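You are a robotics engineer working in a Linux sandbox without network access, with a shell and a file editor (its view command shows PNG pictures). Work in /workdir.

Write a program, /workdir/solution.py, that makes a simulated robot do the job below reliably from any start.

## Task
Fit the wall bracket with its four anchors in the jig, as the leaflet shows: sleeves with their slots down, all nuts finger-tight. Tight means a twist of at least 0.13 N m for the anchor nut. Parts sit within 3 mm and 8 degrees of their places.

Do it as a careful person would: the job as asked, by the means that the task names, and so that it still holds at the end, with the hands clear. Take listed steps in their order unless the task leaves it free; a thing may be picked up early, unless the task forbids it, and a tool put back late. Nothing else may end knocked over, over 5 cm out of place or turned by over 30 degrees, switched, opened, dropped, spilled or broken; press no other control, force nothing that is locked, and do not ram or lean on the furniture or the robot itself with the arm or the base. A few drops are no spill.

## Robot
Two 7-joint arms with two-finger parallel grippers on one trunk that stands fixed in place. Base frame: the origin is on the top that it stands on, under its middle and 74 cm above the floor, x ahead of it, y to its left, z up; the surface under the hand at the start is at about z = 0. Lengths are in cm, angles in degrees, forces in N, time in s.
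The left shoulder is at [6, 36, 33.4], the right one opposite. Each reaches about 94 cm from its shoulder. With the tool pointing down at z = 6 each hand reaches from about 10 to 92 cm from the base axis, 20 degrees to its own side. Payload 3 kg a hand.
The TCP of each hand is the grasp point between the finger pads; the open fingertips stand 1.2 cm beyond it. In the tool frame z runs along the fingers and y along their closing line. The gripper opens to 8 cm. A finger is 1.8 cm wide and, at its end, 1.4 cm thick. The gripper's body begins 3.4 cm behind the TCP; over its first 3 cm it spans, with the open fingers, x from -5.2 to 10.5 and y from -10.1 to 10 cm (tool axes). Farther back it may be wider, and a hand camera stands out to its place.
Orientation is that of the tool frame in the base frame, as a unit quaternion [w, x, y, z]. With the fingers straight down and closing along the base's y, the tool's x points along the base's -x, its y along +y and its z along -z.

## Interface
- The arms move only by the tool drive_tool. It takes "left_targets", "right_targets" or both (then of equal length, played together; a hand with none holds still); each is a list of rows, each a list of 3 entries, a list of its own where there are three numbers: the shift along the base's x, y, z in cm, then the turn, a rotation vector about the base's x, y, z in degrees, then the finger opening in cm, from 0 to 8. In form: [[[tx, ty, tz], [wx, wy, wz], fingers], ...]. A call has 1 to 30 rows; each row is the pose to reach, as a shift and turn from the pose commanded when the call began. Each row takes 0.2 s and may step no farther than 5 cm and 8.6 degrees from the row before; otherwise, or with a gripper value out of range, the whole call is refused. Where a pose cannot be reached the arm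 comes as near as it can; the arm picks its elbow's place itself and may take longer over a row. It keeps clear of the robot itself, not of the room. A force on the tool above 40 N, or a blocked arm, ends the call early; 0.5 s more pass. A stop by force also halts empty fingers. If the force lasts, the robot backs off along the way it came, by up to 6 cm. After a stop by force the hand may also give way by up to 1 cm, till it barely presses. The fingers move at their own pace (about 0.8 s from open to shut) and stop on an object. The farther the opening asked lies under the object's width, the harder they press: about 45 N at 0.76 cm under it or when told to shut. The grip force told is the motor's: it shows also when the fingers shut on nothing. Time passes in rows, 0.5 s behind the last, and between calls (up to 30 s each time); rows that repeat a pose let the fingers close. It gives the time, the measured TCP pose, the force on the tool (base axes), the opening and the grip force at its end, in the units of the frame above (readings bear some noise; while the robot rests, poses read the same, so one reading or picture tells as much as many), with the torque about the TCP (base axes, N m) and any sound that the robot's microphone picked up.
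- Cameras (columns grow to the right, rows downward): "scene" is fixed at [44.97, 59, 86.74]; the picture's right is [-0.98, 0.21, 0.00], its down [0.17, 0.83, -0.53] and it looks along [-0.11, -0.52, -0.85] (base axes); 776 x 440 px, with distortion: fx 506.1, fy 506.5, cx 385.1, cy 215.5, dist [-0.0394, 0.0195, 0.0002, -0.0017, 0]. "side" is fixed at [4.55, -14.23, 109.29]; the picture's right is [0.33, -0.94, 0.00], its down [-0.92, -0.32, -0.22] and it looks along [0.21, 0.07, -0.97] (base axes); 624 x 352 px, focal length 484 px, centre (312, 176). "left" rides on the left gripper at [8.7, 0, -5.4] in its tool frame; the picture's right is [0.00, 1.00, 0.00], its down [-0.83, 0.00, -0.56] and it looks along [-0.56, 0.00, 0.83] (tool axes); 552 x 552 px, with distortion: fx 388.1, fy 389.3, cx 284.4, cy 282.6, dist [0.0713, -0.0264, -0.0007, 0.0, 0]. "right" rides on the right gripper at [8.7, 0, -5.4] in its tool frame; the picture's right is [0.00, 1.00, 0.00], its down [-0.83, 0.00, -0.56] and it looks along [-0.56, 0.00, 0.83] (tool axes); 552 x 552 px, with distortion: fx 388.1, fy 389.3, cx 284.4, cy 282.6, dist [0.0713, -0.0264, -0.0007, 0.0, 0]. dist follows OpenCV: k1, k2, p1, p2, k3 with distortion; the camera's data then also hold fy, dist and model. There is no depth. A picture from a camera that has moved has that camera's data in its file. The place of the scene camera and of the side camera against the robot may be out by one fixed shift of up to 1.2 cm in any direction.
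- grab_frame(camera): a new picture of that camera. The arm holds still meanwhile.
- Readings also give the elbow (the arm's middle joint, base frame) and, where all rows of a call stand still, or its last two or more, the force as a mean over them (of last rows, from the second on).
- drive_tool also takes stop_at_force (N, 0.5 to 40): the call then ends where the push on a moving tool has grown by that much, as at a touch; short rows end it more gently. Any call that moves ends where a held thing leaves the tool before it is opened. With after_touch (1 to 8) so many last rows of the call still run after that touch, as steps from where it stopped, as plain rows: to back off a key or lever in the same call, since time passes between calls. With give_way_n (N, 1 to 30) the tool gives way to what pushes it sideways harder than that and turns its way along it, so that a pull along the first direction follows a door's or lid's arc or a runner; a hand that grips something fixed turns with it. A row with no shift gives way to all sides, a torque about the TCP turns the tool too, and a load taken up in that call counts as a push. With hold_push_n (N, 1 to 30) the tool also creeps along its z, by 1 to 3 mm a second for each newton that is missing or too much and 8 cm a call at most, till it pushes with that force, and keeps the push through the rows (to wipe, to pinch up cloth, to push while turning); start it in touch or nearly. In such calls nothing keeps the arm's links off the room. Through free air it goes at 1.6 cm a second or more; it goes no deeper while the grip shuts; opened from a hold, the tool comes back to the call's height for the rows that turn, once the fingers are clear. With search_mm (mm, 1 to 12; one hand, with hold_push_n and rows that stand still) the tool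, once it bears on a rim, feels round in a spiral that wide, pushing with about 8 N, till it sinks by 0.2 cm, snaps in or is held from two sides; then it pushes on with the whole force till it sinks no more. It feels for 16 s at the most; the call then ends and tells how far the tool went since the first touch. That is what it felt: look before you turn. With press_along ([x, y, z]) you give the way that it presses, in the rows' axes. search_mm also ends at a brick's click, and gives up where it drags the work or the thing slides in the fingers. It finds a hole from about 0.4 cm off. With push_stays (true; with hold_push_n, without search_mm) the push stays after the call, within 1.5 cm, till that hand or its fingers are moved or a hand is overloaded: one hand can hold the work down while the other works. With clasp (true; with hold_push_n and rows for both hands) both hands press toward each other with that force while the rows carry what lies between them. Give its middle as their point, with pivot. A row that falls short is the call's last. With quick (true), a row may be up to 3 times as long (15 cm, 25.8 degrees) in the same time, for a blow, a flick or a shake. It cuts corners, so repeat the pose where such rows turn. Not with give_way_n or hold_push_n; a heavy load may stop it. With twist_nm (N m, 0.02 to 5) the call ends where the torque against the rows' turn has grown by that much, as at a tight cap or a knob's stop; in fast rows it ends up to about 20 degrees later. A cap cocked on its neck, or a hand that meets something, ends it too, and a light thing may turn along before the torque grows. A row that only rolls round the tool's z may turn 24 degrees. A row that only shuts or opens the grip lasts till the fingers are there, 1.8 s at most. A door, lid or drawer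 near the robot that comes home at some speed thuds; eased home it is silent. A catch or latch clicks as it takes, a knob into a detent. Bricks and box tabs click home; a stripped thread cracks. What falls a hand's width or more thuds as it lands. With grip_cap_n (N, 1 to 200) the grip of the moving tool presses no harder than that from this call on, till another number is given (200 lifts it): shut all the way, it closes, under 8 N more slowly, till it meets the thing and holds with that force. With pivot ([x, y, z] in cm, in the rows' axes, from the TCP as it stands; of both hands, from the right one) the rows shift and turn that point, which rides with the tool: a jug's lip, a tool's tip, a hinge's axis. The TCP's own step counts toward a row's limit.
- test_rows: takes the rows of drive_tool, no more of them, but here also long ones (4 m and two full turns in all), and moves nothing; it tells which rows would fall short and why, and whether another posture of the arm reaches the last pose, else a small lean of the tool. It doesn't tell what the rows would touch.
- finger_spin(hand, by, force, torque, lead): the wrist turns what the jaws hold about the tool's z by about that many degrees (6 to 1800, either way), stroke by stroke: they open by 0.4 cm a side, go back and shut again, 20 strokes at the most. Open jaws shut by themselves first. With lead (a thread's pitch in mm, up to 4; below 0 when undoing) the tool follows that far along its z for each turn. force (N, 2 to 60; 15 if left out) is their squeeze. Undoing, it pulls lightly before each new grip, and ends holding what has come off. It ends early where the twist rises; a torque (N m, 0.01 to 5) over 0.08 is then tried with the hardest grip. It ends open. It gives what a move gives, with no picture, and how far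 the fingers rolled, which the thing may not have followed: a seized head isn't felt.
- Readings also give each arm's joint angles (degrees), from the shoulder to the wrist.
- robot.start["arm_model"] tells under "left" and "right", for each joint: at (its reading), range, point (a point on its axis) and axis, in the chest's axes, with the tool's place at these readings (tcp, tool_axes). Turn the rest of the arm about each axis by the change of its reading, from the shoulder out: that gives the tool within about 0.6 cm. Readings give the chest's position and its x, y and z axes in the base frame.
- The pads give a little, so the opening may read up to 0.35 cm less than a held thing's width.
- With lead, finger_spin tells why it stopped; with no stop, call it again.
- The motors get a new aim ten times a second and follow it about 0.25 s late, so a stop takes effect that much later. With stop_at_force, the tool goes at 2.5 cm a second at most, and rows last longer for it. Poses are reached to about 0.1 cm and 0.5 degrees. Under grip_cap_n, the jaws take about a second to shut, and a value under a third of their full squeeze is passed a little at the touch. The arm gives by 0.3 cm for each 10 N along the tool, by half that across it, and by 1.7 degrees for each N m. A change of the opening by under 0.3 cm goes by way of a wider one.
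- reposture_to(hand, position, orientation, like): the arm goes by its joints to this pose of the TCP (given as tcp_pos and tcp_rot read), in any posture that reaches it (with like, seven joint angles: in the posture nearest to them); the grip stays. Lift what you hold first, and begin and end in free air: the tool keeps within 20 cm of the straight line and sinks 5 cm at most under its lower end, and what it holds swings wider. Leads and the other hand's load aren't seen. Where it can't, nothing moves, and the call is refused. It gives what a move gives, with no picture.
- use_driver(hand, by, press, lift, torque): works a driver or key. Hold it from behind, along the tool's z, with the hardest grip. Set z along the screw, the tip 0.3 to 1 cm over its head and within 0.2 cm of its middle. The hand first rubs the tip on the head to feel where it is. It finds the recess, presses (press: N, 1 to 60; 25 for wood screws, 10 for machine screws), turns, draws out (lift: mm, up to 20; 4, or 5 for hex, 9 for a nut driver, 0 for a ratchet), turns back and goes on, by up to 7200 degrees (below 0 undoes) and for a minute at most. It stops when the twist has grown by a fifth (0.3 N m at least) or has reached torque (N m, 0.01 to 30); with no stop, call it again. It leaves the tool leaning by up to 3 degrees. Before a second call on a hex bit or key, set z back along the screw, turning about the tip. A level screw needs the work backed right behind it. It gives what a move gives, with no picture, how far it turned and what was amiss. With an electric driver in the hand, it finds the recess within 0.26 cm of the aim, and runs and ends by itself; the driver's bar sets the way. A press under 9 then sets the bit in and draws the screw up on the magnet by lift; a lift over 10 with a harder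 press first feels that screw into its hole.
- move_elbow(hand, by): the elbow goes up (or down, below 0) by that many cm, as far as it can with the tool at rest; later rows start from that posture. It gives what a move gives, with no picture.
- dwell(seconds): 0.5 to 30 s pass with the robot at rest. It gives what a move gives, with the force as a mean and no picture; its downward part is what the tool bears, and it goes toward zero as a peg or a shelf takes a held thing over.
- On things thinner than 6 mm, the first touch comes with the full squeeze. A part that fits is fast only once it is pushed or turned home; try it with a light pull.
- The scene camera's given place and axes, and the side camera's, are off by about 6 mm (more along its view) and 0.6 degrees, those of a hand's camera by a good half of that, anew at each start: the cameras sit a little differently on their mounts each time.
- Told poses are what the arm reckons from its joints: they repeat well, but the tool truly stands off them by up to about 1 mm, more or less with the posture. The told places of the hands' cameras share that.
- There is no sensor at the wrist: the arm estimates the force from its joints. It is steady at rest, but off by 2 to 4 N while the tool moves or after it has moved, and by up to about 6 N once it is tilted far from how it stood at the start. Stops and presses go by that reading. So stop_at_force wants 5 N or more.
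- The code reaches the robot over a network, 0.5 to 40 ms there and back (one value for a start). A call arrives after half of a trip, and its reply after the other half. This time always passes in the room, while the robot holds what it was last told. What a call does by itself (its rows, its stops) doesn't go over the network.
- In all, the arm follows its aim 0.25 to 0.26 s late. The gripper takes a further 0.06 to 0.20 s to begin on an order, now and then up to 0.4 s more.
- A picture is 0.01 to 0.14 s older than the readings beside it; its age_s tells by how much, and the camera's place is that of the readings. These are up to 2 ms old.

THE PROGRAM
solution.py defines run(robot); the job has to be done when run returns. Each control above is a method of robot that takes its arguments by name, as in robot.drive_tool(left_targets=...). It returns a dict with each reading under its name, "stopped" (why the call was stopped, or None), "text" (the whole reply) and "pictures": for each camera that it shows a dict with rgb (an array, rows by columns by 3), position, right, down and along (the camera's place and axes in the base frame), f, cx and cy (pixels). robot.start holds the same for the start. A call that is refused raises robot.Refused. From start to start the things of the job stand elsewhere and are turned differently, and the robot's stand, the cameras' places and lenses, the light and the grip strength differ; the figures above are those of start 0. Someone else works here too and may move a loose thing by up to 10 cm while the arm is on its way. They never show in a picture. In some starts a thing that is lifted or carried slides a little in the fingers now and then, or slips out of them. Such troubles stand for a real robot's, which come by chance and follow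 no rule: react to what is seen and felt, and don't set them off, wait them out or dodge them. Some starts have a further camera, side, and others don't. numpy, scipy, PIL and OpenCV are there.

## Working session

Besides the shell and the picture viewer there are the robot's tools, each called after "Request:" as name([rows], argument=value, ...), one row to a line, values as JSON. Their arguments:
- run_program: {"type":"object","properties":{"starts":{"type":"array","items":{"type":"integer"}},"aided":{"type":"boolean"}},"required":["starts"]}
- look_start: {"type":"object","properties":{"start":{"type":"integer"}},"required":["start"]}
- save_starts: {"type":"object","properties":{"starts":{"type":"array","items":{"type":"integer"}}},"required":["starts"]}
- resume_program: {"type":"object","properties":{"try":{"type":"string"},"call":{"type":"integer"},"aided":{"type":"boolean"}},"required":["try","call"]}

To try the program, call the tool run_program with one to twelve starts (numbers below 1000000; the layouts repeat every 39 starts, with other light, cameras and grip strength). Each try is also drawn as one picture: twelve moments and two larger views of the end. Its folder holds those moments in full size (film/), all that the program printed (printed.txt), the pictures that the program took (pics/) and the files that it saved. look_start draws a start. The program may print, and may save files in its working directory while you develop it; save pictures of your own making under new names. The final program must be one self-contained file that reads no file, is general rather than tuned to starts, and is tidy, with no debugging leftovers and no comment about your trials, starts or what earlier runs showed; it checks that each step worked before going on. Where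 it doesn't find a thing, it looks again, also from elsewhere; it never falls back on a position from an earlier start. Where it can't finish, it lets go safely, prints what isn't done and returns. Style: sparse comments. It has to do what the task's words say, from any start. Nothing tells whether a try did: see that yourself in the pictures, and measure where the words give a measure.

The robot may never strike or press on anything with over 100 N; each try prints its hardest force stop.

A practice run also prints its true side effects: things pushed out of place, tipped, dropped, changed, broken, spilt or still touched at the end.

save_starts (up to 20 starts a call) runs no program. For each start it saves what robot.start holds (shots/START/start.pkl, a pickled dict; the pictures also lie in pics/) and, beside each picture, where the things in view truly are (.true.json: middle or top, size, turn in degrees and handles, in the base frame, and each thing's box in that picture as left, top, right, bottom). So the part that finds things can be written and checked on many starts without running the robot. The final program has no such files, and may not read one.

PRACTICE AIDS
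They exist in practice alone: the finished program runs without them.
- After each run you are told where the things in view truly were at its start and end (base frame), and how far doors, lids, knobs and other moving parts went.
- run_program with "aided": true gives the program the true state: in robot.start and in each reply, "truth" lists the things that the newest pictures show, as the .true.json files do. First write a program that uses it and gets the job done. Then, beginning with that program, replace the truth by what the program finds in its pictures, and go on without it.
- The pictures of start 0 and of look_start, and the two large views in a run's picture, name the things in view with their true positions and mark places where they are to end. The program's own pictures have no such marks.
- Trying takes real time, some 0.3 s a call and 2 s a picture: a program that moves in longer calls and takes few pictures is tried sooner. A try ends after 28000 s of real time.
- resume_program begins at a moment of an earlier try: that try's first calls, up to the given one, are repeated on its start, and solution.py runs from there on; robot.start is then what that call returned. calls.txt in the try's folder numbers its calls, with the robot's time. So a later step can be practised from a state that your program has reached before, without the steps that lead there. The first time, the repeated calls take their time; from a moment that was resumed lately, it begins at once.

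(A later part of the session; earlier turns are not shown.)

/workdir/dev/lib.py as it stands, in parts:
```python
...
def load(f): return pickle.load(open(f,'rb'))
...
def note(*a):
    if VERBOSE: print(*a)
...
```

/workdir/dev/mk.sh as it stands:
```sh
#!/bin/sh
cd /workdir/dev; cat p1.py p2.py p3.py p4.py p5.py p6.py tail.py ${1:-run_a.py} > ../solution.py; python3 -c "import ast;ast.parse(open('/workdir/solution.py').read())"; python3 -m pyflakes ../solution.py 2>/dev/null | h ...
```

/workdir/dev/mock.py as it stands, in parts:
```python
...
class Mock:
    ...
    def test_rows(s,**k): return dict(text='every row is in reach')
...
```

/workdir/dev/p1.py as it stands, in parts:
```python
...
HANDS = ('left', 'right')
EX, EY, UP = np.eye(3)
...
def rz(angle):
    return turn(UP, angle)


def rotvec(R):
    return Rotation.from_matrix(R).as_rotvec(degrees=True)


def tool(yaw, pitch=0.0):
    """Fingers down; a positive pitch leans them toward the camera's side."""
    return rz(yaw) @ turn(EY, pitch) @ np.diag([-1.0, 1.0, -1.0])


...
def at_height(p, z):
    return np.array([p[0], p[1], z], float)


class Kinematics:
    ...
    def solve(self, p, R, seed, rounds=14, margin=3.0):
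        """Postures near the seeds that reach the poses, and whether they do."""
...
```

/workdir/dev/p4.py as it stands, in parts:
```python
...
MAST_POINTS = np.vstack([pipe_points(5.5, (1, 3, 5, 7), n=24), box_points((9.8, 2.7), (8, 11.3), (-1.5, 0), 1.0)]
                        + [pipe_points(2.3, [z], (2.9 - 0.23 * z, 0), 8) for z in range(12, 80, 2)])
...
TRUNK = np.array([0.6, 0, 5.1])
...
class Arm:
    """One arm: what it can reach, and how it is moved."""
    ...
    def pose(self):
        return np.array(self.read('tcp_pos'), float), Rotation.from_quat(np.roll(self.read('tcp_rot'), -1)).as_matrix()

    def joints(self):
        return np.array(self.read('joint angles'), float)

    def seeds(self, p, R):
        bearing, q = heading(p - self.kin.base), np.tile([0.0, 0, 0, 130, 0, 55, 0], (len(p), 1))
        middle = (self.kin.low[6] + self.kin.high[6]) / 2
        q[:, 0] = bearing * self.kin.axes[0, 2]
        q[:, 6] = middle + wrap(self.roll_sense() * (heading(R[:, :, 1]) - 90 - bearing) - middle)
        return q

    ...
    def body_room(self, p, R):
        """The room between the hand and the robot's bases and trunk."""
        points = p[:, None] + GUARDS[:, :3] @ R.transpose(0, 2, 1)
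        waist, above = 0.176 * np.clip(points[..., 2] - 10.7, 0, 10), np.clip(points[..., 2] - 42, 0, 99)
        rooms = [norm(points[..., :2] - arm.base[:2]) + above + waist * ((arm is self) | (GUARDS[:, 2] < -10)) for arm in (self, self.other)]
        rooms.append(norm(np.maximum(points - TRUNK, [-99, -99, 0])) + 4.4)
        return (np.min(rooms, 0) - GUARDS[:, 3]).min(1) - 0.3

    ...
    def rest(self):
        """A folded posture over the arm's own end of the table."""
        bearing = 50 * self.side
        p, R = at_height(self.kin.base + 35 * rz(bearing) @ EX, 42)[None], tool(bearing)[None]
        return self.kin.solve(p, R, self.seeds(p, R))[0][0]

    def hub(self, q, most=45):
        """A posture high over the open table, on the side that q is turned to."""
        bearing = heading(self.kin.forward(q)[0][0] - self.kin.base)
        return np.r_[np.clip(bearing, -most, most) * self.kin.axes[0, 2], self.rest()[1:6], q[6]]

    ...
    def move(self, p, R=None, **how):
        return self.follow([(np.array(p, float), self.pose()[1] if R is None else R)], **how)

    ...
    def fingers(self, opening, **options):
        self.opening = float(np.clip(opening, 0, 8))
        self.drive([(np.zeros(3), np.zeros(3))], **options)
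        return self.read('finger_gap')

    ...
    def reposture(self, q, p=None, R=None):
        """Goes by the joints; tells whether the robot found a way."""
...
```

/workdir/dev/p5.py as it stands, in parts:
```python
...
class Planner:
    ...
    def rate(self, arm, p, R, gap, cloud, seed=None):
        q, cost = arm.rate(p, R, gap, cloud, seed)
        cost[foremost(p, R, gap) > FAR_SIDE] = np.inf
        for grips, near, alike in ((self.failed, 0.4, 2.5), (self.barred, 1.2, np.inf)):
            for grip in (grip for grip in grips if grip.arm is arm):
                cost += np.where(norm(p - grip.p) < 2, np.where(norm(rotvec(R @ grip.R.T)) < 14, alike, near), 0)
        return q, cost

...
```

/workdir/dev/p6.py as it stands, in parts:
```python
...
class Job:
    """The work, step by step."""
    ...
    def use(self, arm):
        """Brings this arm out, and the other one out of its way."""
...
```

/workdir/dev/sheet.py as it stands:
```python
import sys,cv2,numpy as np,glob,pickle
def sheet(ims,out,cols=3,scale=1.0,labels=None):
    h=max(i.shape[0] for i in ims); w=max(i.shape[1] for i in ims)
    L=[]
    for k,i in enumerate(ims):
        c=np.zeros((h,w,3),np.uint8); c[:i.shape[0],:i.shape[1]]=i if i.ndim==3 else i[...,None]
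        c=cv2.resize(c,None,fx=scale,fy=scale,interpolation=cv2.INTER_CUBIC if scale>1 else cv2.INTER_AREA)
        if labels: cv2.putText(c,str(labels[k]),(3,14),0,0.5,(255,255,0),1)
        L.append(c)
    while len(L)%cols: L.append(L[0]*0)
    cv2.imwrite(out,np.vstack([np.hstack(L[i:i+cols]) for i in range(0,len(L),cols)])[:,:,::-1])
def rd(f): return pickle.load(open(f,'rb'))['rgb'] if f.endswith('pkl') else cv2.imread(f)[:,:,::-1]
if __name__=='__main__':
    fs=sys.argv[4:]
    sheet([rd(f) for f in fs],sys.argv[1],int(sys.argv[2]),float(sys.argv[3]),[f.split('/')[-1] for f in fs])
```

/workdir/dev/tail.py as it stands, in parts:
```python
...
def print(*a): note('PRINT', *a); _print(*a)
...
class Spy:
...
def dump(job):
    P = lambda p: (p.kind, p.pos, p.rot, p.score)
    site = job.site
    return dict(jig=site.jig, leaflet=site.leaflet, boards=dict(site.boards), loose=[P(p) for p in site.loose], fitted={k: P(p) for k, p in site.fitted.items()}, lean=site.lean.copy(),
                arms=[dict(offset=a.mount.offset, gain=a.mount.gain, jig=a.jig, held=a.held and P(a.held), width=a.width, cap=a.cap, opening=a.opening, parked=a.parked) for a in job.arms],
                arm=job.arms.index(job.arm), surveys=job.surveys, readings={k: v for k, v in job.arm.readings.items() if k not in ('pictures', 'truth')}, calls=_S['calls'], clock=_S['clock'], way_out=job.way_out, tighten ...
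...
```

View /workdir/runs/020_start314/film.png

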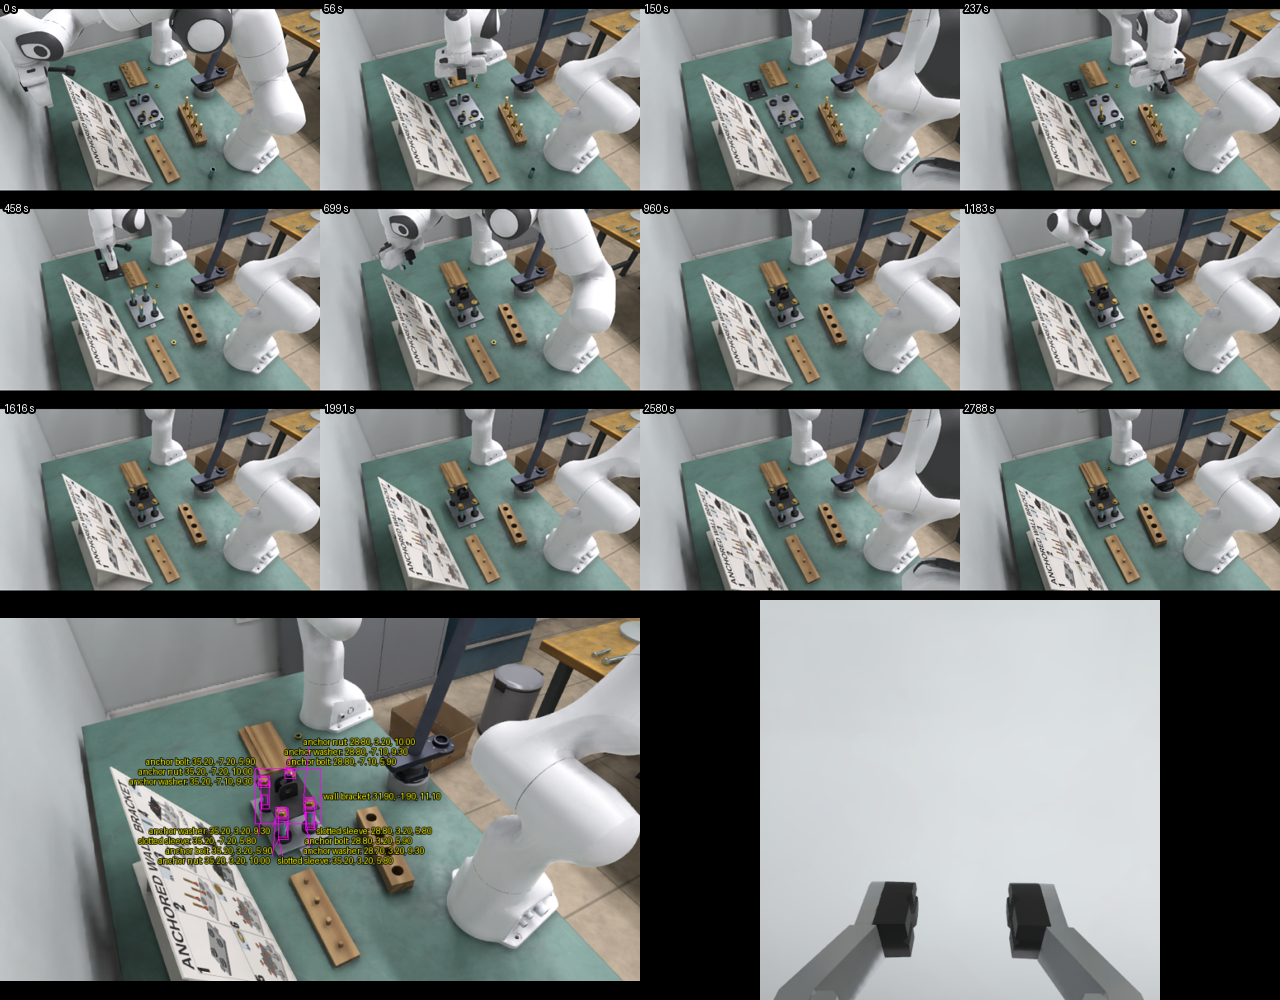

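```bash
cd /workdir/dev; ls -t | head -70 | tr '\n' ' '; echo; ls /workdir/runs | head -30 | tr '\n' ' '; echo; cat run_x.py; cat tail.py; cat mkr.sh; cat run_r.py
```

```text
m2.txt m1.txt p5.py t.py bak p4.py run_x.py m1_old.txt mock.py p6.py why.py p3.py v.png p2.py slips.py lb.sh sites.pkl t_sv.py t_hb.py lib.py t2.py tips.pkl k1.py rf.py lg.sh sum.sh mm.sh run_r.py run_a.py p7.py tail.py t_slot.py t_col.py t_roll.py addsites.py t_inf.py run_p.py ko2.py ko.pkl ko.py v4.py w4.py mkr.sh p1.py mksites.py mk.sh lay.py ts.py cal009.pkl e8.py e7.py e6.py e5.py base0.py e4.py e3.py e2.py m1.py v0.py sheet.py e1.py truth.py mont.py 
003_start0 004_start15 004_start17 004_start3 005_start0 006_start117 006_start39 006_start78 007_start39 008_start42 008_start43 008_start49 008_start53 008_start58 008_start59 008_start63 008_start68 008_start69 008_start71 008_start75 008_start80 009_start110 009_start111 009_start114 009_start115 009_start81 009_start82 009_start88 009_start92 009_start97 
def run(robot):
    job = _S['job'] = Job(Spy(robot)); left, right = job.arms; out = []
    for job.arm in job.arms: job.arm.move(at_height(job.arm.pose()[0], 38))
    job.use(left); job.go_to_rest(); arm = left; arm.opening = 3.0
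    for bearing, z, yaw, pitch in [(b, z, y, t) for b in (40, 15, -5, -25) for z in (3, 11, 21) for y, t in ((0, 0), (90, 0), (180, 30), (0, -20))]:
        u = rz(bearing) @ EX; p0 = at_height(right.base + 29 * u, z); R = tool(bearing + yaw, pitch)
        q, ok = arm.kin.solve(p0[None], R[None], arm.seeds(p0[None], R[None]), 30)
        if not ok[0]: continue
        qh = arm.kin.solve(at_height(p0, 22)[None], R[None], q[0], 30)[0][0]
        if not arm.reposture(qh, at_height(p0, 22), R): note('no way', bearing, z, yaw, pitch); continue
        try: arm.move(p0, R)
        except Trouble: continue
        r = arm.drive([(-u * 2.0 * k, np.zeros(3)) for k in range(1, 11)])
        why = [l for l in r['text'].split('\n') if 'out of reach' in l]
        out.append((bearing, z, yaw, pitch, arm.pose(), arm.joints(), right.joints(), why))
        try: arm.move(p0, R); arm.move(at_height(p0, 22), R)
        except Trouble: pass
    pickle.dump((out, robot.start['arm_model'], robot.start['chest position'], robot.start['chest axes']), open('x.pkl', 'wb'))
    arm.reposture(arm.hub(arm.joints())); arm.reposture(arm.rest()); job.park(); job.use(right)


import pickle, time, traceback, os
np.set_printoptions(precision=2, suppress=True, linewidth=250)
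_log = open('log.txt', 'w'); _t0 = time.time(); _S = {'pics': [], 'calls': 0, 'clock': 0}
def note(*a): _log.write(' '.join(map(str, a)) + '\n'); _log.flush()
_print = print
def print(*a): note('PRINT', *a); _print(*a)
Part.__repr__ = lambda s: '<%s %s y%.0f t%.0f s%.2f>' % (s.kind, s.middle, s.yaw, s.tilt, s.score)
def remarks(r):
    x = [l[:150] for l in r['text'].split('\n') if not l.startswith(('left_', 'right_', 'chest', 'clock', 'left joints', 'right joints', 'taken'))]
    return '#%d %.0fs %s' % (_S['calls'], time.time() - _t0, x or '')
class Spy:
    def __init__(s, robot): s.robot = robot; s.start = robot.start; s.Refused = robot.Refused
    def __getattr__(s, name):
        def call(**kw):
            _S['calls'] += 1
            try: r = getattr(s.robot, name)(**kw)
            except s.robot.Refused as e: note('  REFUSED', name, e); raise
            _S['clock'] = r.get('clock', _S['clock'])
            if name == 'grab_frame':
                job = _S['job']; arm = job.arm; pic = {k: v for k, v in r['pictures'][kw['camera']].items() if k != 'rgb'}
                _S['pics'].append(dict(call=_S['calls'], pic=pic, hand=kw['camera'], tcp=np.array(r.get(arm.hand + '_tcp_pos', arm.pose()[0])), gap=arm.read('finger_gap'), truth=r.get('truth'), held=arm.held and (arm.held.kind, arm.held.pos, arm.held.rot), by=[f.name for f in traceback.extract_stack()[-8:-3]]))
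                if r.get('truth') and job.site.jig is not None:
                    T = [t for t in r['truth'] if 'block' not in t['name'] and 'jig' not in t['name'] and (norm(np.array(t['centre'][:2]) - arm.pose()[0][:2]) < 4.5 or 'bracket' in t['name'] and t['centre'][2] > 9) and 'survey' not in _S['pics'][-1]['by']]
                    if T: note('    TRUTH', *['%s %s y%d t%d' % (t['name'].split()[-1], t['centre'], t['yaw'], t['tilt']) for t in T])
            return r
        return call
def dump(job):
    P = lambda p: (p.kind, p.pos, p.rot, p.score)
    site = job.site
    return dict(jig=site.jig, leaflet=site.leaflet, boards=dict(site.boards), loose=[P(p) for p in site.loose], fitted={k: P(p) for k, p in site.fitted.items()}, lean=site.lean.copy(),
                arms=[dict(offset=a.mount.offset, gain=a.mount.gain, jig=a.jig, held=a.held and P(a.held), width=a.width, cap=a.cap, opening=a.opening, parked=a.parked) for a in job.arms],
                arm=job.arms.index(job.arm), surveys=job.surveys, readings={k: v for k, v in job.arm.readings.items() if k not in ('pictures', 'truth')}, calls=_S['calls'], clock=_S['clock'], way_out=job.way_out, tightened=dict(job.tightened))
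def restore(job, d):
    site = job.site; site.jig, site.leaflet, site.lean = d['jig'], d['leaflet'], d['lean']; site.boards.update(d['boards'])
    site.loose = [Part(*p) for p in d['loose']]; site.fitted = {k: Part(*p) for k, p in d['fitted'].items()}
    for a, e in zip(job.arms, d['arms']):
        a.mount.offset, a.mount.gain, a.jig, a.held, a.width, a.opening, a.parked = e['offset'], e['gain'], e['jig'], e['held'] and Part(*e['held']), e['width'], e['opening'], e['parked']
    for a, e in zip(job.arms, d['arms']): a.cap = e.get('cap', 200)
    job.tightened = d.get('tightened', {})
    job.arm, job.surveys, job.way_out = job.arms[d['arm']], d['surveys'], d['way_out']
def checkpoint(job, *tag):
    _S.setdefault('states', []).append((tag, dump(job))); note('CHECKPOINT', len(_S['states']) - 1, *tag, 'call', _S['calls'], 'clock', _S['clock'])
    save()
def save(): pickle.dump({k: v for k, v in _S.items() if k != 'job'}, open('record.pkl', 'wb'))
_advance = Job.advance
def _adv(self, kind):
    checkpoint(self, 'advance', kind); t = time.process_time(); _advance(self, kind); note('cpu', round(time.process_time() - t, 1))
Job.advance = _adv
#!/bin/sh
# usage: mkr.sh try state [runfile]
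cd /workdir/dev; sed "s/TRY/$1/; s/STATE/$2/" ${3:-run_r.py} > /tmp/run_r.py; ./mk.sh /tmp/run_r.py
def run(robot):
    d = pickle.load(open('/workdir/runs/TRY/record.pkl', 'rb'))['states'][STATE][1]
    start = dict(d['readings']); start.update({k: v for k, v in robot.start.items() if k.startswith(HANDS)}); robot.start = start
    job = _S['job'] = Job(Spy(robot)); restore(job, d); _S['calls'] = d['calls']
    try:
        job.assemble(job.next_step)
    except Exception:
        note(traceback.format_exc()); _print(traceback.format_exc()[-300:])
    checkpoint(job, 'end')
    job.leave()
    print('Not done: ' + '; '.join(job.undone()) if job.undone() else 'done')
```

```bash
cd /workdir/dev; grep -a "CHECKPOINT" /workdir/runs/020_start314/log.txt | sed -n 1,3p; cat > run_x.py <<'EOF'
import re
def run(robot):
    job = _S['job'] = Job(Spy(robot)); left, right = job.arms; out = []
    for job.arm in job.arms: job.arm.move(at_height(job.arm.pose()[0], 38))
    for arm in (left, right):
        job.use(arm); arm.fingers(3.0)
        for own in (True, False):
          for bearing0 in ((31, 75) if not own else (31, -20, 90)):
            target = arm if own else arm.other
            if not own and arm is right: continue
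            if own and arm is left: continue
            bearing = bearing0
            u = rz(bearing) @ EX
            for yaw in (-60, -45, -30, -15, 0, 15, 30, 45, 60):
                p0 = at_height(target.base + 27 * u, 24); R0 = tool(bearing + yaw, 30)
                q, ok = arm.kin.solve(p0[None], R0[None], arm.seeds(p0[None], R0[None]), 30)
                if not ok[0] or not (arm.reposture(q[0], p0, R0) or arm.reposture(arm.hub(q[0])) and arm.reposture(q[0], p0, R0)): note('no way', arm.hand, bearing, yaw); continue
                here, turned = arm.pose()
                for pitch, z in [(t, z) for t in (10, 25, 36, 44, 52) for z in (1.6, 3.0, 8.5)]:
                    R = tool(bearing + yaw, pitch); radii = np.r_[24, 21, np.arange(19, 7.9, -0.4)][:30]
                    rows = [[list(map(float, at_height(target.base + r * u, z) - here)), list(map(float, rotvec(R @ turned.T))), 3.0] for r in radii]
                    text = robot.test_rows(**{arm.hand + '_targets': rows})['text']
                    out.append((arm.hand, own, bearing, yaw, pitch, z, radii, text))
                pickle.dump((out, robot.start['arm_model'], robot.start['chest position'], robot.start['chest axes']), open('x.pkl', 'wb'))
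        arm.reposture(arm.hub(arm.joints())); arm.reposture(arm.rest())
EOF
./mk.sh run_x.py
```

```text
CHECKPOINT 0 advance bolt call 71 clock 112.9
CHECKPOINT 1 advance bolt call 89 clock 146.0
CHECKPOINT 2 advance bolt call 111 clock 180.0
```

Request:
run_program(starts=[314], aided=true)

```text
start 314: the program ran to its end; ended at 105 s after 706 calls; force stops 0; side effects: none; picture: runs/021_start314/film.png
truly, at the start (base frame, cm): wall bracket middle [39.9, -21.5, 2.3], turned -94.0 degrees; anchor bolt middle [18.1, 22.7, 5.9], turned -96.0 degrees; slotted sleeve middle [28.9, 10.5, 3.0], turned -85.0 degrees; anchor washer middle [30.1, -21.3, 2.1], turned -92.0 degrees; anchor bolt middle [17.2, 17.7, 5.9], turned -79.0 degrees; slotted sleeve middle [22.7, 38.3, 3.0], turned 61.0 degrees; anchor washer middle [29.9, -26.3, 2.1], turned -92.0 degrees; anchor bolt middle [16.4, 12.8, 5.9], turned -112.0 degrees; slotted sleeve middle [32.5, -5.8, 4.2], turned -48.0 degrees; anchor washer middle [29.7, -31.3, 2.1], turned -92.0 degrees; anchor bolt middle [15.5, 7.9, 5.9], turned -67.0 degrees; slotted sleeve middle [37.6, 9.0, 3.0], turned -51.0 degrees; anchor washer middle [29.5, -36.3, 2.1], turned -92.0 degrees; anchor nut middle [19.5, -14.1, 0.5], turned -160.0 degrees; anchor nut middle [31.6, 5.0, 1.7], turned -3.0 degrees; anchor nut middle [33.2, 0.5, 1.7], turned 168.0 degrees
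truly, at the end (base frame, cm): wall bracket middle [39.9, -21.5, 2.3], turned -94.0 degrees; anchor bolt middle [18.1, 22.7, 5.9], turned -96.0 degrees; slotted sleeve middle [28.9, 10.5, 3.0], turned -85.0 degrees; anchor washer middle [30.1, -21.3, 2.1], turned -92.0 degrees; anchor bolt middle [17.2, 17.7, 5.9], turned -79.0 degrees; slotted sleeve middle [22.7, 38.3, 3.0], turned 61.0 degrees; anchor washer middle [29.9, -26.3, 2.1], turned -92.0 degrees; anchor bolt middle [16.4, 12.8, 5.9], turned -112.0 degrees; slotted sleeve middle [32.5, -5.8, 4.2], turned -48.0 degrees; anchor washer middle [29.7, -31.3, 2.1], turned -92.0 degrees; anchor bolt middle [15.5, 7.9, 5.9], turned -67.0 degrees; slotted sleeve middle [37.6, 9.0, 3.0], turned -51.0 degrees; anchor washer middle [29.5, -36.3, 2.1], turned -92.0 degrees; anchor nut middle [19.5, -14.1, 0.5], turned -160.0 degrees; anchor nut middle [31.6, 5.0, 1.7], turned -3.0 degrees; anchor nut middle [33.2, 0.5, 1.7], turned 168.0 degrees
```

```bash
cd /workdir/dev; grep -a "no way" ../runs/021_start314/log.txt | grep -av REFUSED | head; cat > t.py <<'EOF'
import pickle, re, numpy as np
out = pickle.load(open('/workdir/runs/021_start314/x.pkl','rb'))[0]
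print(out[3][-1][:400])
from collections import defaultdict
T = defaultdict(dict)
for hand, own, b, yaw, pitch, z, radii, text in out:
    m = re.search(r'\(row (\d+): ([^;]*); short by ([\d.]+) cm and ([\d.]+)', text)
    if not m: v = '  <8 '
    else:
        k = int(m.group(1)) - 1
        v = '%4.1f%s' % (radii[k] + float(m.group(3)) if k else 99, ' ' if 'body' in m.group(2) else '*')
    T[hand, own, b, z].setdefault(pitch, {})[yaw] = v
for key, d in T.items():
    print(key, list(next(iter(d.values())).keys()))
    for pitch, row in d.items(): print('  p%2d' % pitch, ' '.join(row.values()))
EOF
python3 t.py
```

```text
no way right 90 45
no way right 90 60
left hand would fall short: row 11, 12, 13, 14, 15, 16, 17, 18, 19, 20, 21, 22, 23, 24, 25, 26, 27, 28, 29, 30 (row 11: the arm would meet the robot's body; short by 0.7 cm and 0.0 degrees; no clear posture reaches the last pose from here)
('left', False, 31, 1.6) [-60, -45, -30, -15, 0, 15, 30, 45, 60]
  p10 17.8  16.0  18.4  19.6  19.6  19.5  18.1  15.9  18.4 
  p25 16.5  15.2  16.5  17.1  17.0  17.1  16.4  14.9  17.2 
  p36 15.6  14.1  14.9  15.1  15.0  15.1  14.8  13.9  16.4 
  p44 15.0  13.3  13.7  13.7  13.6  13.8  13.7  13.3  15.8 
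  p52 14.3  12.4  12.5  12.3  12.1  12.4  12.5  12.4  15.3 
('left', False, 31, 3.0) [-60, -45, -30, -15, 0, 15, 30, 45, 60]
  p10 17.8  16.1* 18.4  19.6  19.6  19.5  18.1  15.9  18.4 
  p25 16.5  15.2  16.5  17.1  17.0  17.1  16.4  14.9  17.2 
  p36 15.6  14.1  14.9  15.1  15.0  15.1  14.8  13.9  16.4 
  p44 15.0  13.3  13.7  13.7  13.6  13.8  13.7  13.3  15.8 
  p52 14.3  12.7  12.5  12.3  12.1  12.4  12.5  12.9  15.3 
('left', False, 31, 8.5) [-60, -45, -30, -15, 0, 15, 30, 45, 60]
  p10 17.8  15.8  17.7  18.6* 18.7* 18.5* 18.6* 15.9  18.4 
  p25 16.5  13.6* 12.9* 13.4* 13.4* 13.4* 13.0  14.5  17.2 
  p36 15.6  13.0  12.5  11.8* 11.4* 12.2  12.9  13.5  16.4 
  p44 15.0  13.1  12.6  11.8  11.5  12.1  12.8  13.3  15.8 
  p52 14.3  13.1  12.6  11.8  11.5  12.2  12.8  13.3  15.3 
('left', False, 75, 1.6) [-60, -45, -30, -15, 0, 15, 30, 45, 60]
  p10 18.3  15.9  18.4  99.0* 99.0* 99.0* 18.4  15.9  18.5 
  p25 17.1  15.2  16.6  99.0* 99.0* 99.0* 16.6  15.2  17.2 
  p36 16.2  14.3  15.0  23.6* 23.6* 24.1* 15.0  14.3  99.0 
  p44 15.6  13.5  13.9  23.2* 23.1* 23.4* 13.9  23.8  99.0 
  p52 15.0  12.6  12.6  23.5* 23.1* 99.0* 99.0* 99.0  99.0 
('left', False, 75, 3.0) [-60, -45, -30, -15, 0, 15, 30, 45, 60]
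  p10 18.3  15.9  18.4  99.0* 99.0* 99.0* 18.4  15.9  18.5 
  p25 17.1  15.2* 16.6  99.0* 99.0* 99.0* 16.6  15.2  17.2 
  p36 16.2  14.3  15.0  23.2* 23.2* 23.8* 15.0  14.3  99.0 
  p44 15.6  13.5  13.9  22.7* 22.6* 23.0* 13.9  23.0  99.0 
  p52 15.0  13.0  12.6  22.9* 22.5* 99.0* 12.7  99.0  99.0 
('left', False, 75, 8.5) [-60, -45, -30, -15, 0, 15, 30, 45, 60]
  p10 18.3  15.7  17.6  99.0* 99.0* 99.0  17.7  15.7* 18.5 
  p25 17.7* 14.4* 13.0* 24.1* 99.0* 99.0* 12.8* 14.2  17.2 
  p36 16.2* 13.4  12.9  22.0* 22.1* 22.8* 12.9  13.3  16.3 
  p44 15.6  13.4  12.9  21.1* 21.1* 21.7* 12.9  13.4  99.0 
  p52 15.0  13.4  12.9  20.9* 20.7* 21.0* 13.0  23.1  99.0 
('right', True, 31, 1.6) [-60, -45, -30, -15, 0, 15, 30, 45, 60]
  p10 17.9  15.9  18.4  19.6  19.6  19.5  17.9  15.6  18.2 
  p25 16.5  15.1  16.6  17.1  17.3  17.0  16.2  14.8* 17.1 
  p36 15.6  14.0  14.9  15.1  15.0  15.1  14.7  13.8  16.3 
  p44 15.0  13.3  13.7  13.7  13.6  13.7  13.6  13.1  15.7 
  p52 14.3  12.3  12.5  12.3  12.1  12.3  12.4  12.3  15.1 
('right', True, 31, 3.0) [-60, -45, -30, -15, 0, 15, 30, 45, 60]
  p10 19.6* 19.3* 19.2* 19.6  19.6  19.5  19.1* 20.4  18.6*
  p25 16.7* 15.5* 16.6  17.1  17.0  17.0  16.3  15.6* 17.1*
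  p36 15.6  14.0  14.9  15.1  15.0  15.1  14.6  13.9  16.3 
  p44 15.0  13.3  13.7  13.7  13.6  13.7  13.6  13.1  15.7 
  p52 14.3  12.7  12.5  12.3  12.1  12.3  12.4  12.8  15.1 
('right', True, 31, 8.5) [-60, -45, -30, -15, 0, 15, 30, 45, 60]
  p10 23.4* 22.6* 22.4* 21.8* 21.8* 21.8* 22.0* 22.6* 23.1*
  p25 19.4* 17.7  16.9  15.8* 15.6* 15.8* 16.5* 17.6* 19.5*
  p36 15.7  14.1  12.6  12.1  11.5  12.1  12.7  13.5* 16.3 
  p44 15.0  13.1  12.6  11.8  11.5  12.1  13.4* 13.2  16.1*
  p52 14.3  13.1  12.6  11.8  11.5  12.1  12.7  13.2  15.1 
('right', True, -20, 1.6) [-60, -45, -30, -15, 0, 15, 30, 45, 60]
  p10 17.2  15.5  17.9  19.0  19.0  18.8  17.3  15.3  17.7 
  p25 15.8  14.7* 16.1  16.5  16.5  16.9  15.7  14.7* 16.6 
  p36 15.0  13.7  14.3  14.4  14.4  14.4  14.1  13.3  15.9 
  p44 14.3  12.8  13.2  13.1  13.0  13.1  13.0  12.5  15.3 
  p52 13.6  11.9  11.9  11.6  11.5  11.7  11.9  11.7  14.7 
('right', True, -20, 3.0) [-60, -45, -30, -15, 0, 15, 30, 45, 60]
  p10 19.1* 19.3* 19.5* 19.0* 19.1* 18.9* 19.1* 19.3* 18.7*
  p25 16.8* 15.7* 16.1  16.5  16.5  16.4  15.7  15.8* 17.0 
  p36 14.9  13.6  14.4  14.4* 14.4* 14.4* 14.2  13.3  15.8 
  p44 14.3  12.8  13.2  13.1  13.0  13.1  13.0  12.5  15.3 
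  p52 13.6  12.1  11.9  11.6  11.5  11.7  11.9  12.3  14.7 
('right', True, -20, 8.5) [-60, -45, -30, -15, 0, 15, 30, 45, 60]
  p10 23.4* 22.7* 22.4* 21.8* 21.8* 21.8* 22.0* 22.5* 23.2 
  p25 19.0* 17.6* 16.5* 15.6* 15.7* 16.3  17.3  18.9  20.5 
  p36 14.9  13.2* 12.0* 11.4  11.4  12.2  13.5  15.3  17.5 
  p44 14.3  12.6  12.1  11.2  11.0  11.5  12.2  12.7  15.2 
  p52 13.6  12.6  12.1  11.2  11.0  11.5  12.2  12.7  14.7 
('right', True, 90, 1.6) [-60, -45, -30, -15, 0, 15, 30]
  p10 99.0  99.0  18.3  19.6  19.9  19.7  18.6 
  p25 99.0  99.0  99.0  17.2  17.6  17.4  99.0 
  p36 99.0  99.0  99.0  99.0  99.0  99.0  99.0 
  p44 99.0  99.0  99.0  99.0  99.0  99.0  99.0 
  p52 99.0  99.0  99.0  99.0  99.0  99.0  99.0 
('right', True, 90, 3.0) [-60, -45, -30, -15, 0, 15, 30]
  p10 99.0* 99.0* 99.0* 99.0* 20.4* 99.0* 19.5*
  p25 17.4* 99.0  99.0  17.2  17.5* 18.6  99.0 
  p36 16.2  99.0  99.0  15.2  99.0  99.0  99.0 
  p44 99.0  99.0  99.0  99.0  99.0  99.0  99.0 
  p52 99.0  99.0  99.0  99.0  99.0  99.0  99.0 
('right', True, 90, 8.5) [-60, -45, -30, -15, 0, 15, 30]
  p10 23.5* 22.9* 22.5* 22.4* 21.9* 99.0  22.6*
  p25 19.2* 17.6* 16.6* 16.0* 19.0  20.7* 17.0*
  p36 16.3  13.3  12.8  12.2  16.0* 15.0  99.0 
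  p44 16.1* 13.3  12.9  99.0  99.0  99.0  99.0 
  p52 15.1  13.4  13.4  99.0  99.0  99.0  99.0 
```

```bash
cd /workdir/dev; cat > t2.py <<'EOF'
import pickle, glob, numpy as np
np.set_printoptions(precision=2, suppress=True, linewidth=200)
for f in sorted(glob.glob('/workdir/runs/02[01]_*/record.pkl'))[:13]:
    r = pickle.load(open(f,'rb'))['states'][0][1]['readings']
    print(f[14:27], r['chest position'], *[np.array(r['arm_model'][h]['point'][0]) for h in ('left','right')], *[np.array(r['arm_model'][h]['point'][1]) for h in ('left','right')], np.array(r['arm_model']['right']['axis'][0]))
EOF
python3 t2.py; cat ko2.py | head -60
```

```text
020_start314/ [-0.02, -0.01, 33.39] [ 6. 36.  0.] [  6. -36.   0.] [ 6. 36.  0.] [  6. -36.   0.] [0. 0. 1.]
020_start320/ [0.0, 0.0, 33.39] [ 6. 36.  0.] [  6. -36.   0.] [ 6. 36.  0.] [  6. -36.   0.] [0. 0. 1.]
020_start326/ [0.0, -0.02, 33.41] [ 6. 36.  0.] [  6. -36.   0.] [ 6. 36.  0.] [  6. -36.   0.] [0. 0. 1.]
020_start331/ [0.01, 0.01, 33.42] [ 6. 36.  0.] [  6. -36.   0.] [ 6. 36.  0.] [  6. -36.   0.] [0. 0. 1.]
020_start335/ [-0.0, 0.0, 33.39] [ 6. 36.  0.] [  6. -36.   0.] [ 6. 36.  0.] [  6. -36.   0.] [0. 0. 1.]
020_start337/ [-0.0, -0.0, 33.4] [ 6. 36.  0.] [  6. -36.   0.] [ 6. 36.  0.] [  6. -36.   0.] [0. 0. 1.]
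020_start340/ [-0.0, -0.0, 33.4] [ 6. 36.  0.] [  6. -36.   0.] [ 6. 36.  0.] [  6. -36.   0.] [0. 0. 1.]
020_start342/ [0.01, -0.01, 33.4] [ 6. 36.  0.] [  6. -36.   0.] [ 6. 36.  0.] [  6. -36.   0.] [0. 0. 1.]
020_start346/ [-0.01, -0.01, 33.4] [ 6. 36.  0.] [  6. -36.   0.] [ 6. 36.  0.] [  6. -36.   0.] [0. 0. 1.]
020_start347/ [0.0, 0.0, 33.39] [ 6. 36.  0.] [  6. -36.   0.] [ 6. 36.  0.] [  6. -36.   0.] [0. 0. 1.]
020_start348/ [-0.01, 0.02, 33.4] [ 6. 36.  0.] [  6. -36.   0.] [ 6. 36.  0.] [  6. -36.   0.] [0. 0. 1.]
020_start350/ [-0.01, 0.0, 33.4] [ 6. 36.  0.] [  6. -36.   0.] [ 6. 36.  0.] [  6. -36.   0.] [0. 0. 1.]
from lib import *
from scipy.optimize import least_squares
START=load('/workdir/shots/39/start.pkl')
class R0: start=START
arms=[Arm(R0,h,dict(START)) for h in HANDS]; arms[0].other,arms[1].other=arms[1],arms[0]
rows=load('ko.pkl')
D=[]
for run,h,q,qo,p,b,t in rows:
    a=arms[HANDS.index(h)]
    if norm(p[:2]-a.other.base[:2])>36: continue
    tcp,rot,pts,ax=a.kin.forward(q); _,_,ptso,axo=a.other.kin.forward(qo)
    sh=ptso[0,1]; u=axo[0,1]*np.sign(axo[0,1]@(p-sh))
    D.append((b,tcp[0],rot[0],pts[0],ax[0],sh,u,run,h,qo))
B=np.array([d[0] for d in D]); print(len(D),B.sum())
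def feats(d,x):
    b,p,R,pts,ax,sh,u=d[:7]
    loc=np.array([[0,y,x[1]] for y in np.linspace(-x[2],x[2],7)]+[[0,0,z] for z in (-10,-13,-16,-19,-21)]+[[x[3],0,-5.4]]+[[0,y,-2.4] for y in (-3,3)])
    P=np.vstack([p+loc@R.T,pts[4]])
    r=np.array([x[4]]*7+[x[5]]*5+[x[6]]+[x[7]]*2+[x[8]])
    s=np.clip((P-sh)@u,0,x[0]); return norm(P-sh-s[:,None]*u)-r
def res(x):
    m=np.array([feats(d,x).min() for d in D]); return np.where(B,m,np.minimum(m,0)*2)
x=least_squares(res,[7,-6,6,9,11,12,9,9,11],loss='soft_l1',f_scale=.3).x; print(x); r=res(x); print(np.round(r[B],1)); print(np.sort(r[~B])[:10]/2)
for d,e in zip(D,r):
    if abs(e)>1: print(d[0],d[7],d[8],d[1],round(e,1),feats(d,x).argmin(),d[9][:2])
print(np.bincount([feats(d,x).argmin() for d in D if d[0]]))
```

```bash
cd /workdir/dev; cat > run_x.py <<'EOF'
def run(robot):
    job = _S['job'] = Job(Spy(robot)); left, right = job.arms; out = []; rng = np.random.default_rng(5)
    for job.arm in job.arms: job.arm.move(at_height(job.arm.pose()[0], 38))
    for arm in (left, right):
        job.use(arm)
        for name, centre, low, high, n in (('own', arm.base, -100, 40, 60), ('other', arm.other.base, -20, 100, 60), ('trunk', TRUNK, -70, 70, 25)):
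            done = 0
            for _ in range(5 * n):
                if done >= n: break
                bearing = arm.side * rng.uniform(low, high); u = rz(bearing) @ EX; yaw = rng.uniform(-180, 180) if rng.random() < 0.5 else rng.uniform(-70, 70)
                p0 = at_height(centre + 30 * u, 26); R0 = tool(bearing + yaw, 15)
                q, cost = arm.rate(p0[None], R0[None], 3.0, MAST_POINTS)
                if not np.isfinite(cost[0]) or p0[0] < 2: continue
                arm.opening = gap = float(rng.choice([1.8, 2.6, 3.3, 4.6]))
                if not (arm.reposture(q[0], p0, R0) or arm.reposture(arm.hub(q[0])) and arm.reposture(q[0], p0, R0)): continue
                arm.fingers(gap); done += 1
                here, turned = arm.pose()
                for k in range(10):
                    pitch, z = rng.uniform(-25, 60), rng.choice([rng.uniform(1.3, 3), rng.uniform(3, 12), rng.uniform(12, 26)])
                    R = tool(bearing + yaw, pitch); radii = np.r_[np.arange(30, 20, -2), np.arange(20, 5, -0.8)]
                    rows = [[list(map(float, at_height(centre + r * u, z) - here)), list(map(float, rotvec(R @ turned.T))), gap] for r in radii]
                    text = robot.test_rows(**{arm.hand + '_targets': rows})['text']
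                    out.append(dict(hand=arm.hand, name=name, centre=centre, bearing=bearing, yaw=yaw, pitch=pitch, z=z, gap=gap, radii=radii, text=text, q=arm.joints()))
            pickle.dump(out, open('x.pkl', 'wb'))
        arm.reposture(arm.hub(arm.joints())); arm.reposture(arm.rest())
EOF
./mk.sh run_x.py
```

```text
(no output)
```

Request:
run_program(starts=[314], aided=true)

```text
start 314: the program ran to its end; ended at 1126 s after 3505 calls; force stops 0; side effects: none; picture: runs/022_start314/film.png
truly, at the start (base frame, cm): wall bracket middle [39.9, -21.5, 2.3], turned -94.0 degrees; anchor bolt middle [18.1, 22.7, 5.9], turned -96.0 degrees; slotted sleeve middle [28.9, 10.5, 3.0], turned -85.0 degrees; anchor washer middle [30.1, -21.3, 2.1], turned -92.0 degrees; anchor bolt middle [17.2, 17.7, 5.9], turned -79.0 degrees; slotted sleeve middle [22.7, 38.3, 3.0], turned 61.0 degrees; anchor washer middle [29.9, -26.3, 2.1], turned -92.0 degrees; anchor bolt middle [16.4, 12.8, 5.9], turned -112.0 degrees; slotted sleeve middle [32.5, -5.8, 4.2], turned -48.0 degrees; anchor washer middle [29.7, -31.3, 2.1], turned -92.0 degrees; anchor bolt middle [15.5, 7.9, 5.9], turned -67.0 degrees; slotted sleeve middle [37.6, 9.0, 3.0], turned -51.0 degrees; anchor washer middle [29.5, -36.3, 2.1], turned -92.0 degrees; anchor nut middle [19.5, -14.1, 0.5], turned -160.0 degrees; anchor nut middle [31.6, 5.0, 1.7], turned -3.0 degrees; anchor nut middle [33.2, 0.5, 1.7], turned 168.0 degrees
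truly, at the end (base frame, cm): wall bracket middle [39.9, -21.5, 2.3], turned -94.0 degrees; anchor bolt middle [18.1, 22.7, 5.9], turned -96.0 degrees; slotted sleeve middle [28.9, 10.5, 3.0], turned -85.0 degrees; anchor washer middle [30.1, -21.3, 2.1], turned -92.0 degrees; anchor bolt middle [17.2, 17.7, 5.9], turned -79.0 degrees; slotted sleeve middle [22.7, 38.3, 3.0], turned 61.0 degrees; anchor washer middle [29.9, -26.3, 2.1], turned -92.0 degrees; anchor bolt middle [16.4, 12.8, 5.9], turned -112.0 degrees; slotted sleeve middle [32.5, -5.8, 4.2], turned -48.0 degrees; anchor washer middle [29.7, -31.3, 2.1], turned -92.0 degrees; anchor bolt middle [15.5, 7.9, 5.9], turned -67.0 degrees; slotted sleeve middle [37.6, 9.0, 3.0], turned -51.0 degrees; anchor washer middle [29.5, -36.3, 2.1], turned -92.0 degrees; anchor nut middle [19.5, -14.1, 0.5], turned -160.0 degrees; anchor nut middle [31.6, 5.0, 1.7], turned -3.0 degrees; anchor nut middle [33.2, 0.5, 1.7], turned 168.0 degrees
```

```bash
cd /workdir/dev; cat > g1.py <<'EOF'
from lib import *
import re
out = load('/workdir/runs/022_start314/x.pkl')
START=load('/workdir/shots/39/start.pkl')
class R0: start=START
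arms=[Arm(R0,h,dict(START)) for h in HANDS]; arms[0].other,arms[1].other=arms[1],arms[0]
from collections import Counter
D=[]; C=Counter()
for o in out:
    m = re.search(r'\(row (\d+): ([^;]*); short by ([\d.]+) cm and ([\d.]+)', o['text'])
    if not m: C[o['name'],'free']+=1; continue
    k=int(m.group(1))-1; why=m.group(2); C[o['name'],why,k>0]+=1
    if k==0: continue
    body='body' in why and float(m.group(4))<0.5 and float(m.group(3))<=o['radii'][k-1]-o['radii'][k]+0.05
    r=o['radii'][k]+float(m.group(3)) if body else o['radii'][k-1]
    p=at_height(o['centre']+r*rz(o['bearing'])@EX,o['z']); R=tool(o['bearing']+o['yaw'],o['pitch'])
    a=arms[HANDS.index(o['hand'])]
    q,ok=a.kin.solve(p[None],R[None],o['q'],30)
    D.append(dict(o,body=body,r=r,p=p,R=R,q=q[0],ok=ok[0],old=a.body_room(p[None],R[None])[0]+0.3))
for k,v in sorted(C.items(),key=str): print(k,v)
pickle.dump(D,open('g.pkl','wb'))
for name in ('own','other','trunk'):
    e=np.array([d['old'] for d in D if d['body'] and d['name']==name]); print(name,len(e),np.percentile(e,[0,5,25,50,75,95,100]))
EOF
python3 g1.py
```

```text
('other', "the arm would meet the robot's body", False) 67
('other', "the arm would meet the robot's body", True) 554
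('other', 'joint 1, 2 at its end (1 is at the shoulder)', True) 4
('other', 'joint 1, 2, 5 at its end (1 is at the shoulder)', True) 2
('other', 'joint 1, 5 at its end (1 is at the shoulder)', False) 2
('other', 'joint 5 at its end (1 is at the shoulder)', False) 4
('other', 'joint 6 at its end (1 is at the shoulder)', False) 1
('other', 'joint 7 at its end (1 is at the shoulder)', False) 6
('other', 'the arm is stretched', False) 85
('other', 'the arm would meet the other arm', False) 14
('other', 'the arm would meet the other arm', True) 461
('own', "the arm would meet the robot's body", False) 38
('own', "the arm would meet the robot's body", True) 660
('own', 'joint 2, 4 at its end (1 is at the shoulder)', False) 4
('own', 'joint 2, 4 at its end (1 is at the shoulder)', True) 137
('own', 'joint 3, 4 at its end (1 is at the shoulder)', True) 3
('own', 'joint 4 at its end (1 is at the shoulder)', False) 16
('own', 'joint 4 at its end (1 is at the shoulder)', True) 330
('own', 'joint 4, 6 at its end (1 is at the shoulder)', True) 9
('own', 'joint 4, 7 at its end (1 is at the shoulder)', True) 3
('trunk', "the arm would meet the robot's body", False) 3
('trunk', "the arm would meet the robot's body", True) 301
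('trunk', 'free') 163
('trunk', 'joint 1, 7 at its end (1 is at the shoulder)', True) 1
('trunk', 'joint 2, 4 at its end (1 is at the shoulder)', False) 16
('trunk', 'joint 2, 4 at its end (1 is at the shoulder)', True) 1
('trunk', 'joint 2, 5 at its end (1 is at the shoulder)', True) 1
('trunk', 'joint 4 at its end (1 is at the shoulder)', False) 1
('trunk', 'joint 5 at its end (1 is at the shoulder)', True) 1
('trunk', 'the arm would meet the other arm', False) 10
('trunk', 'the arm would meet the other arm', True) 2
own 537 [-3.04 -1.88 -0.27  0.97  2.15  7.73 11.4 ]
other 422 [-3.59 -1.79 -0.56  0.65  1.62  2.68  9.73]
trunk 233 [-3.82 -3.15 -1.74 -0.42  3.02 11.84 15.14]
```

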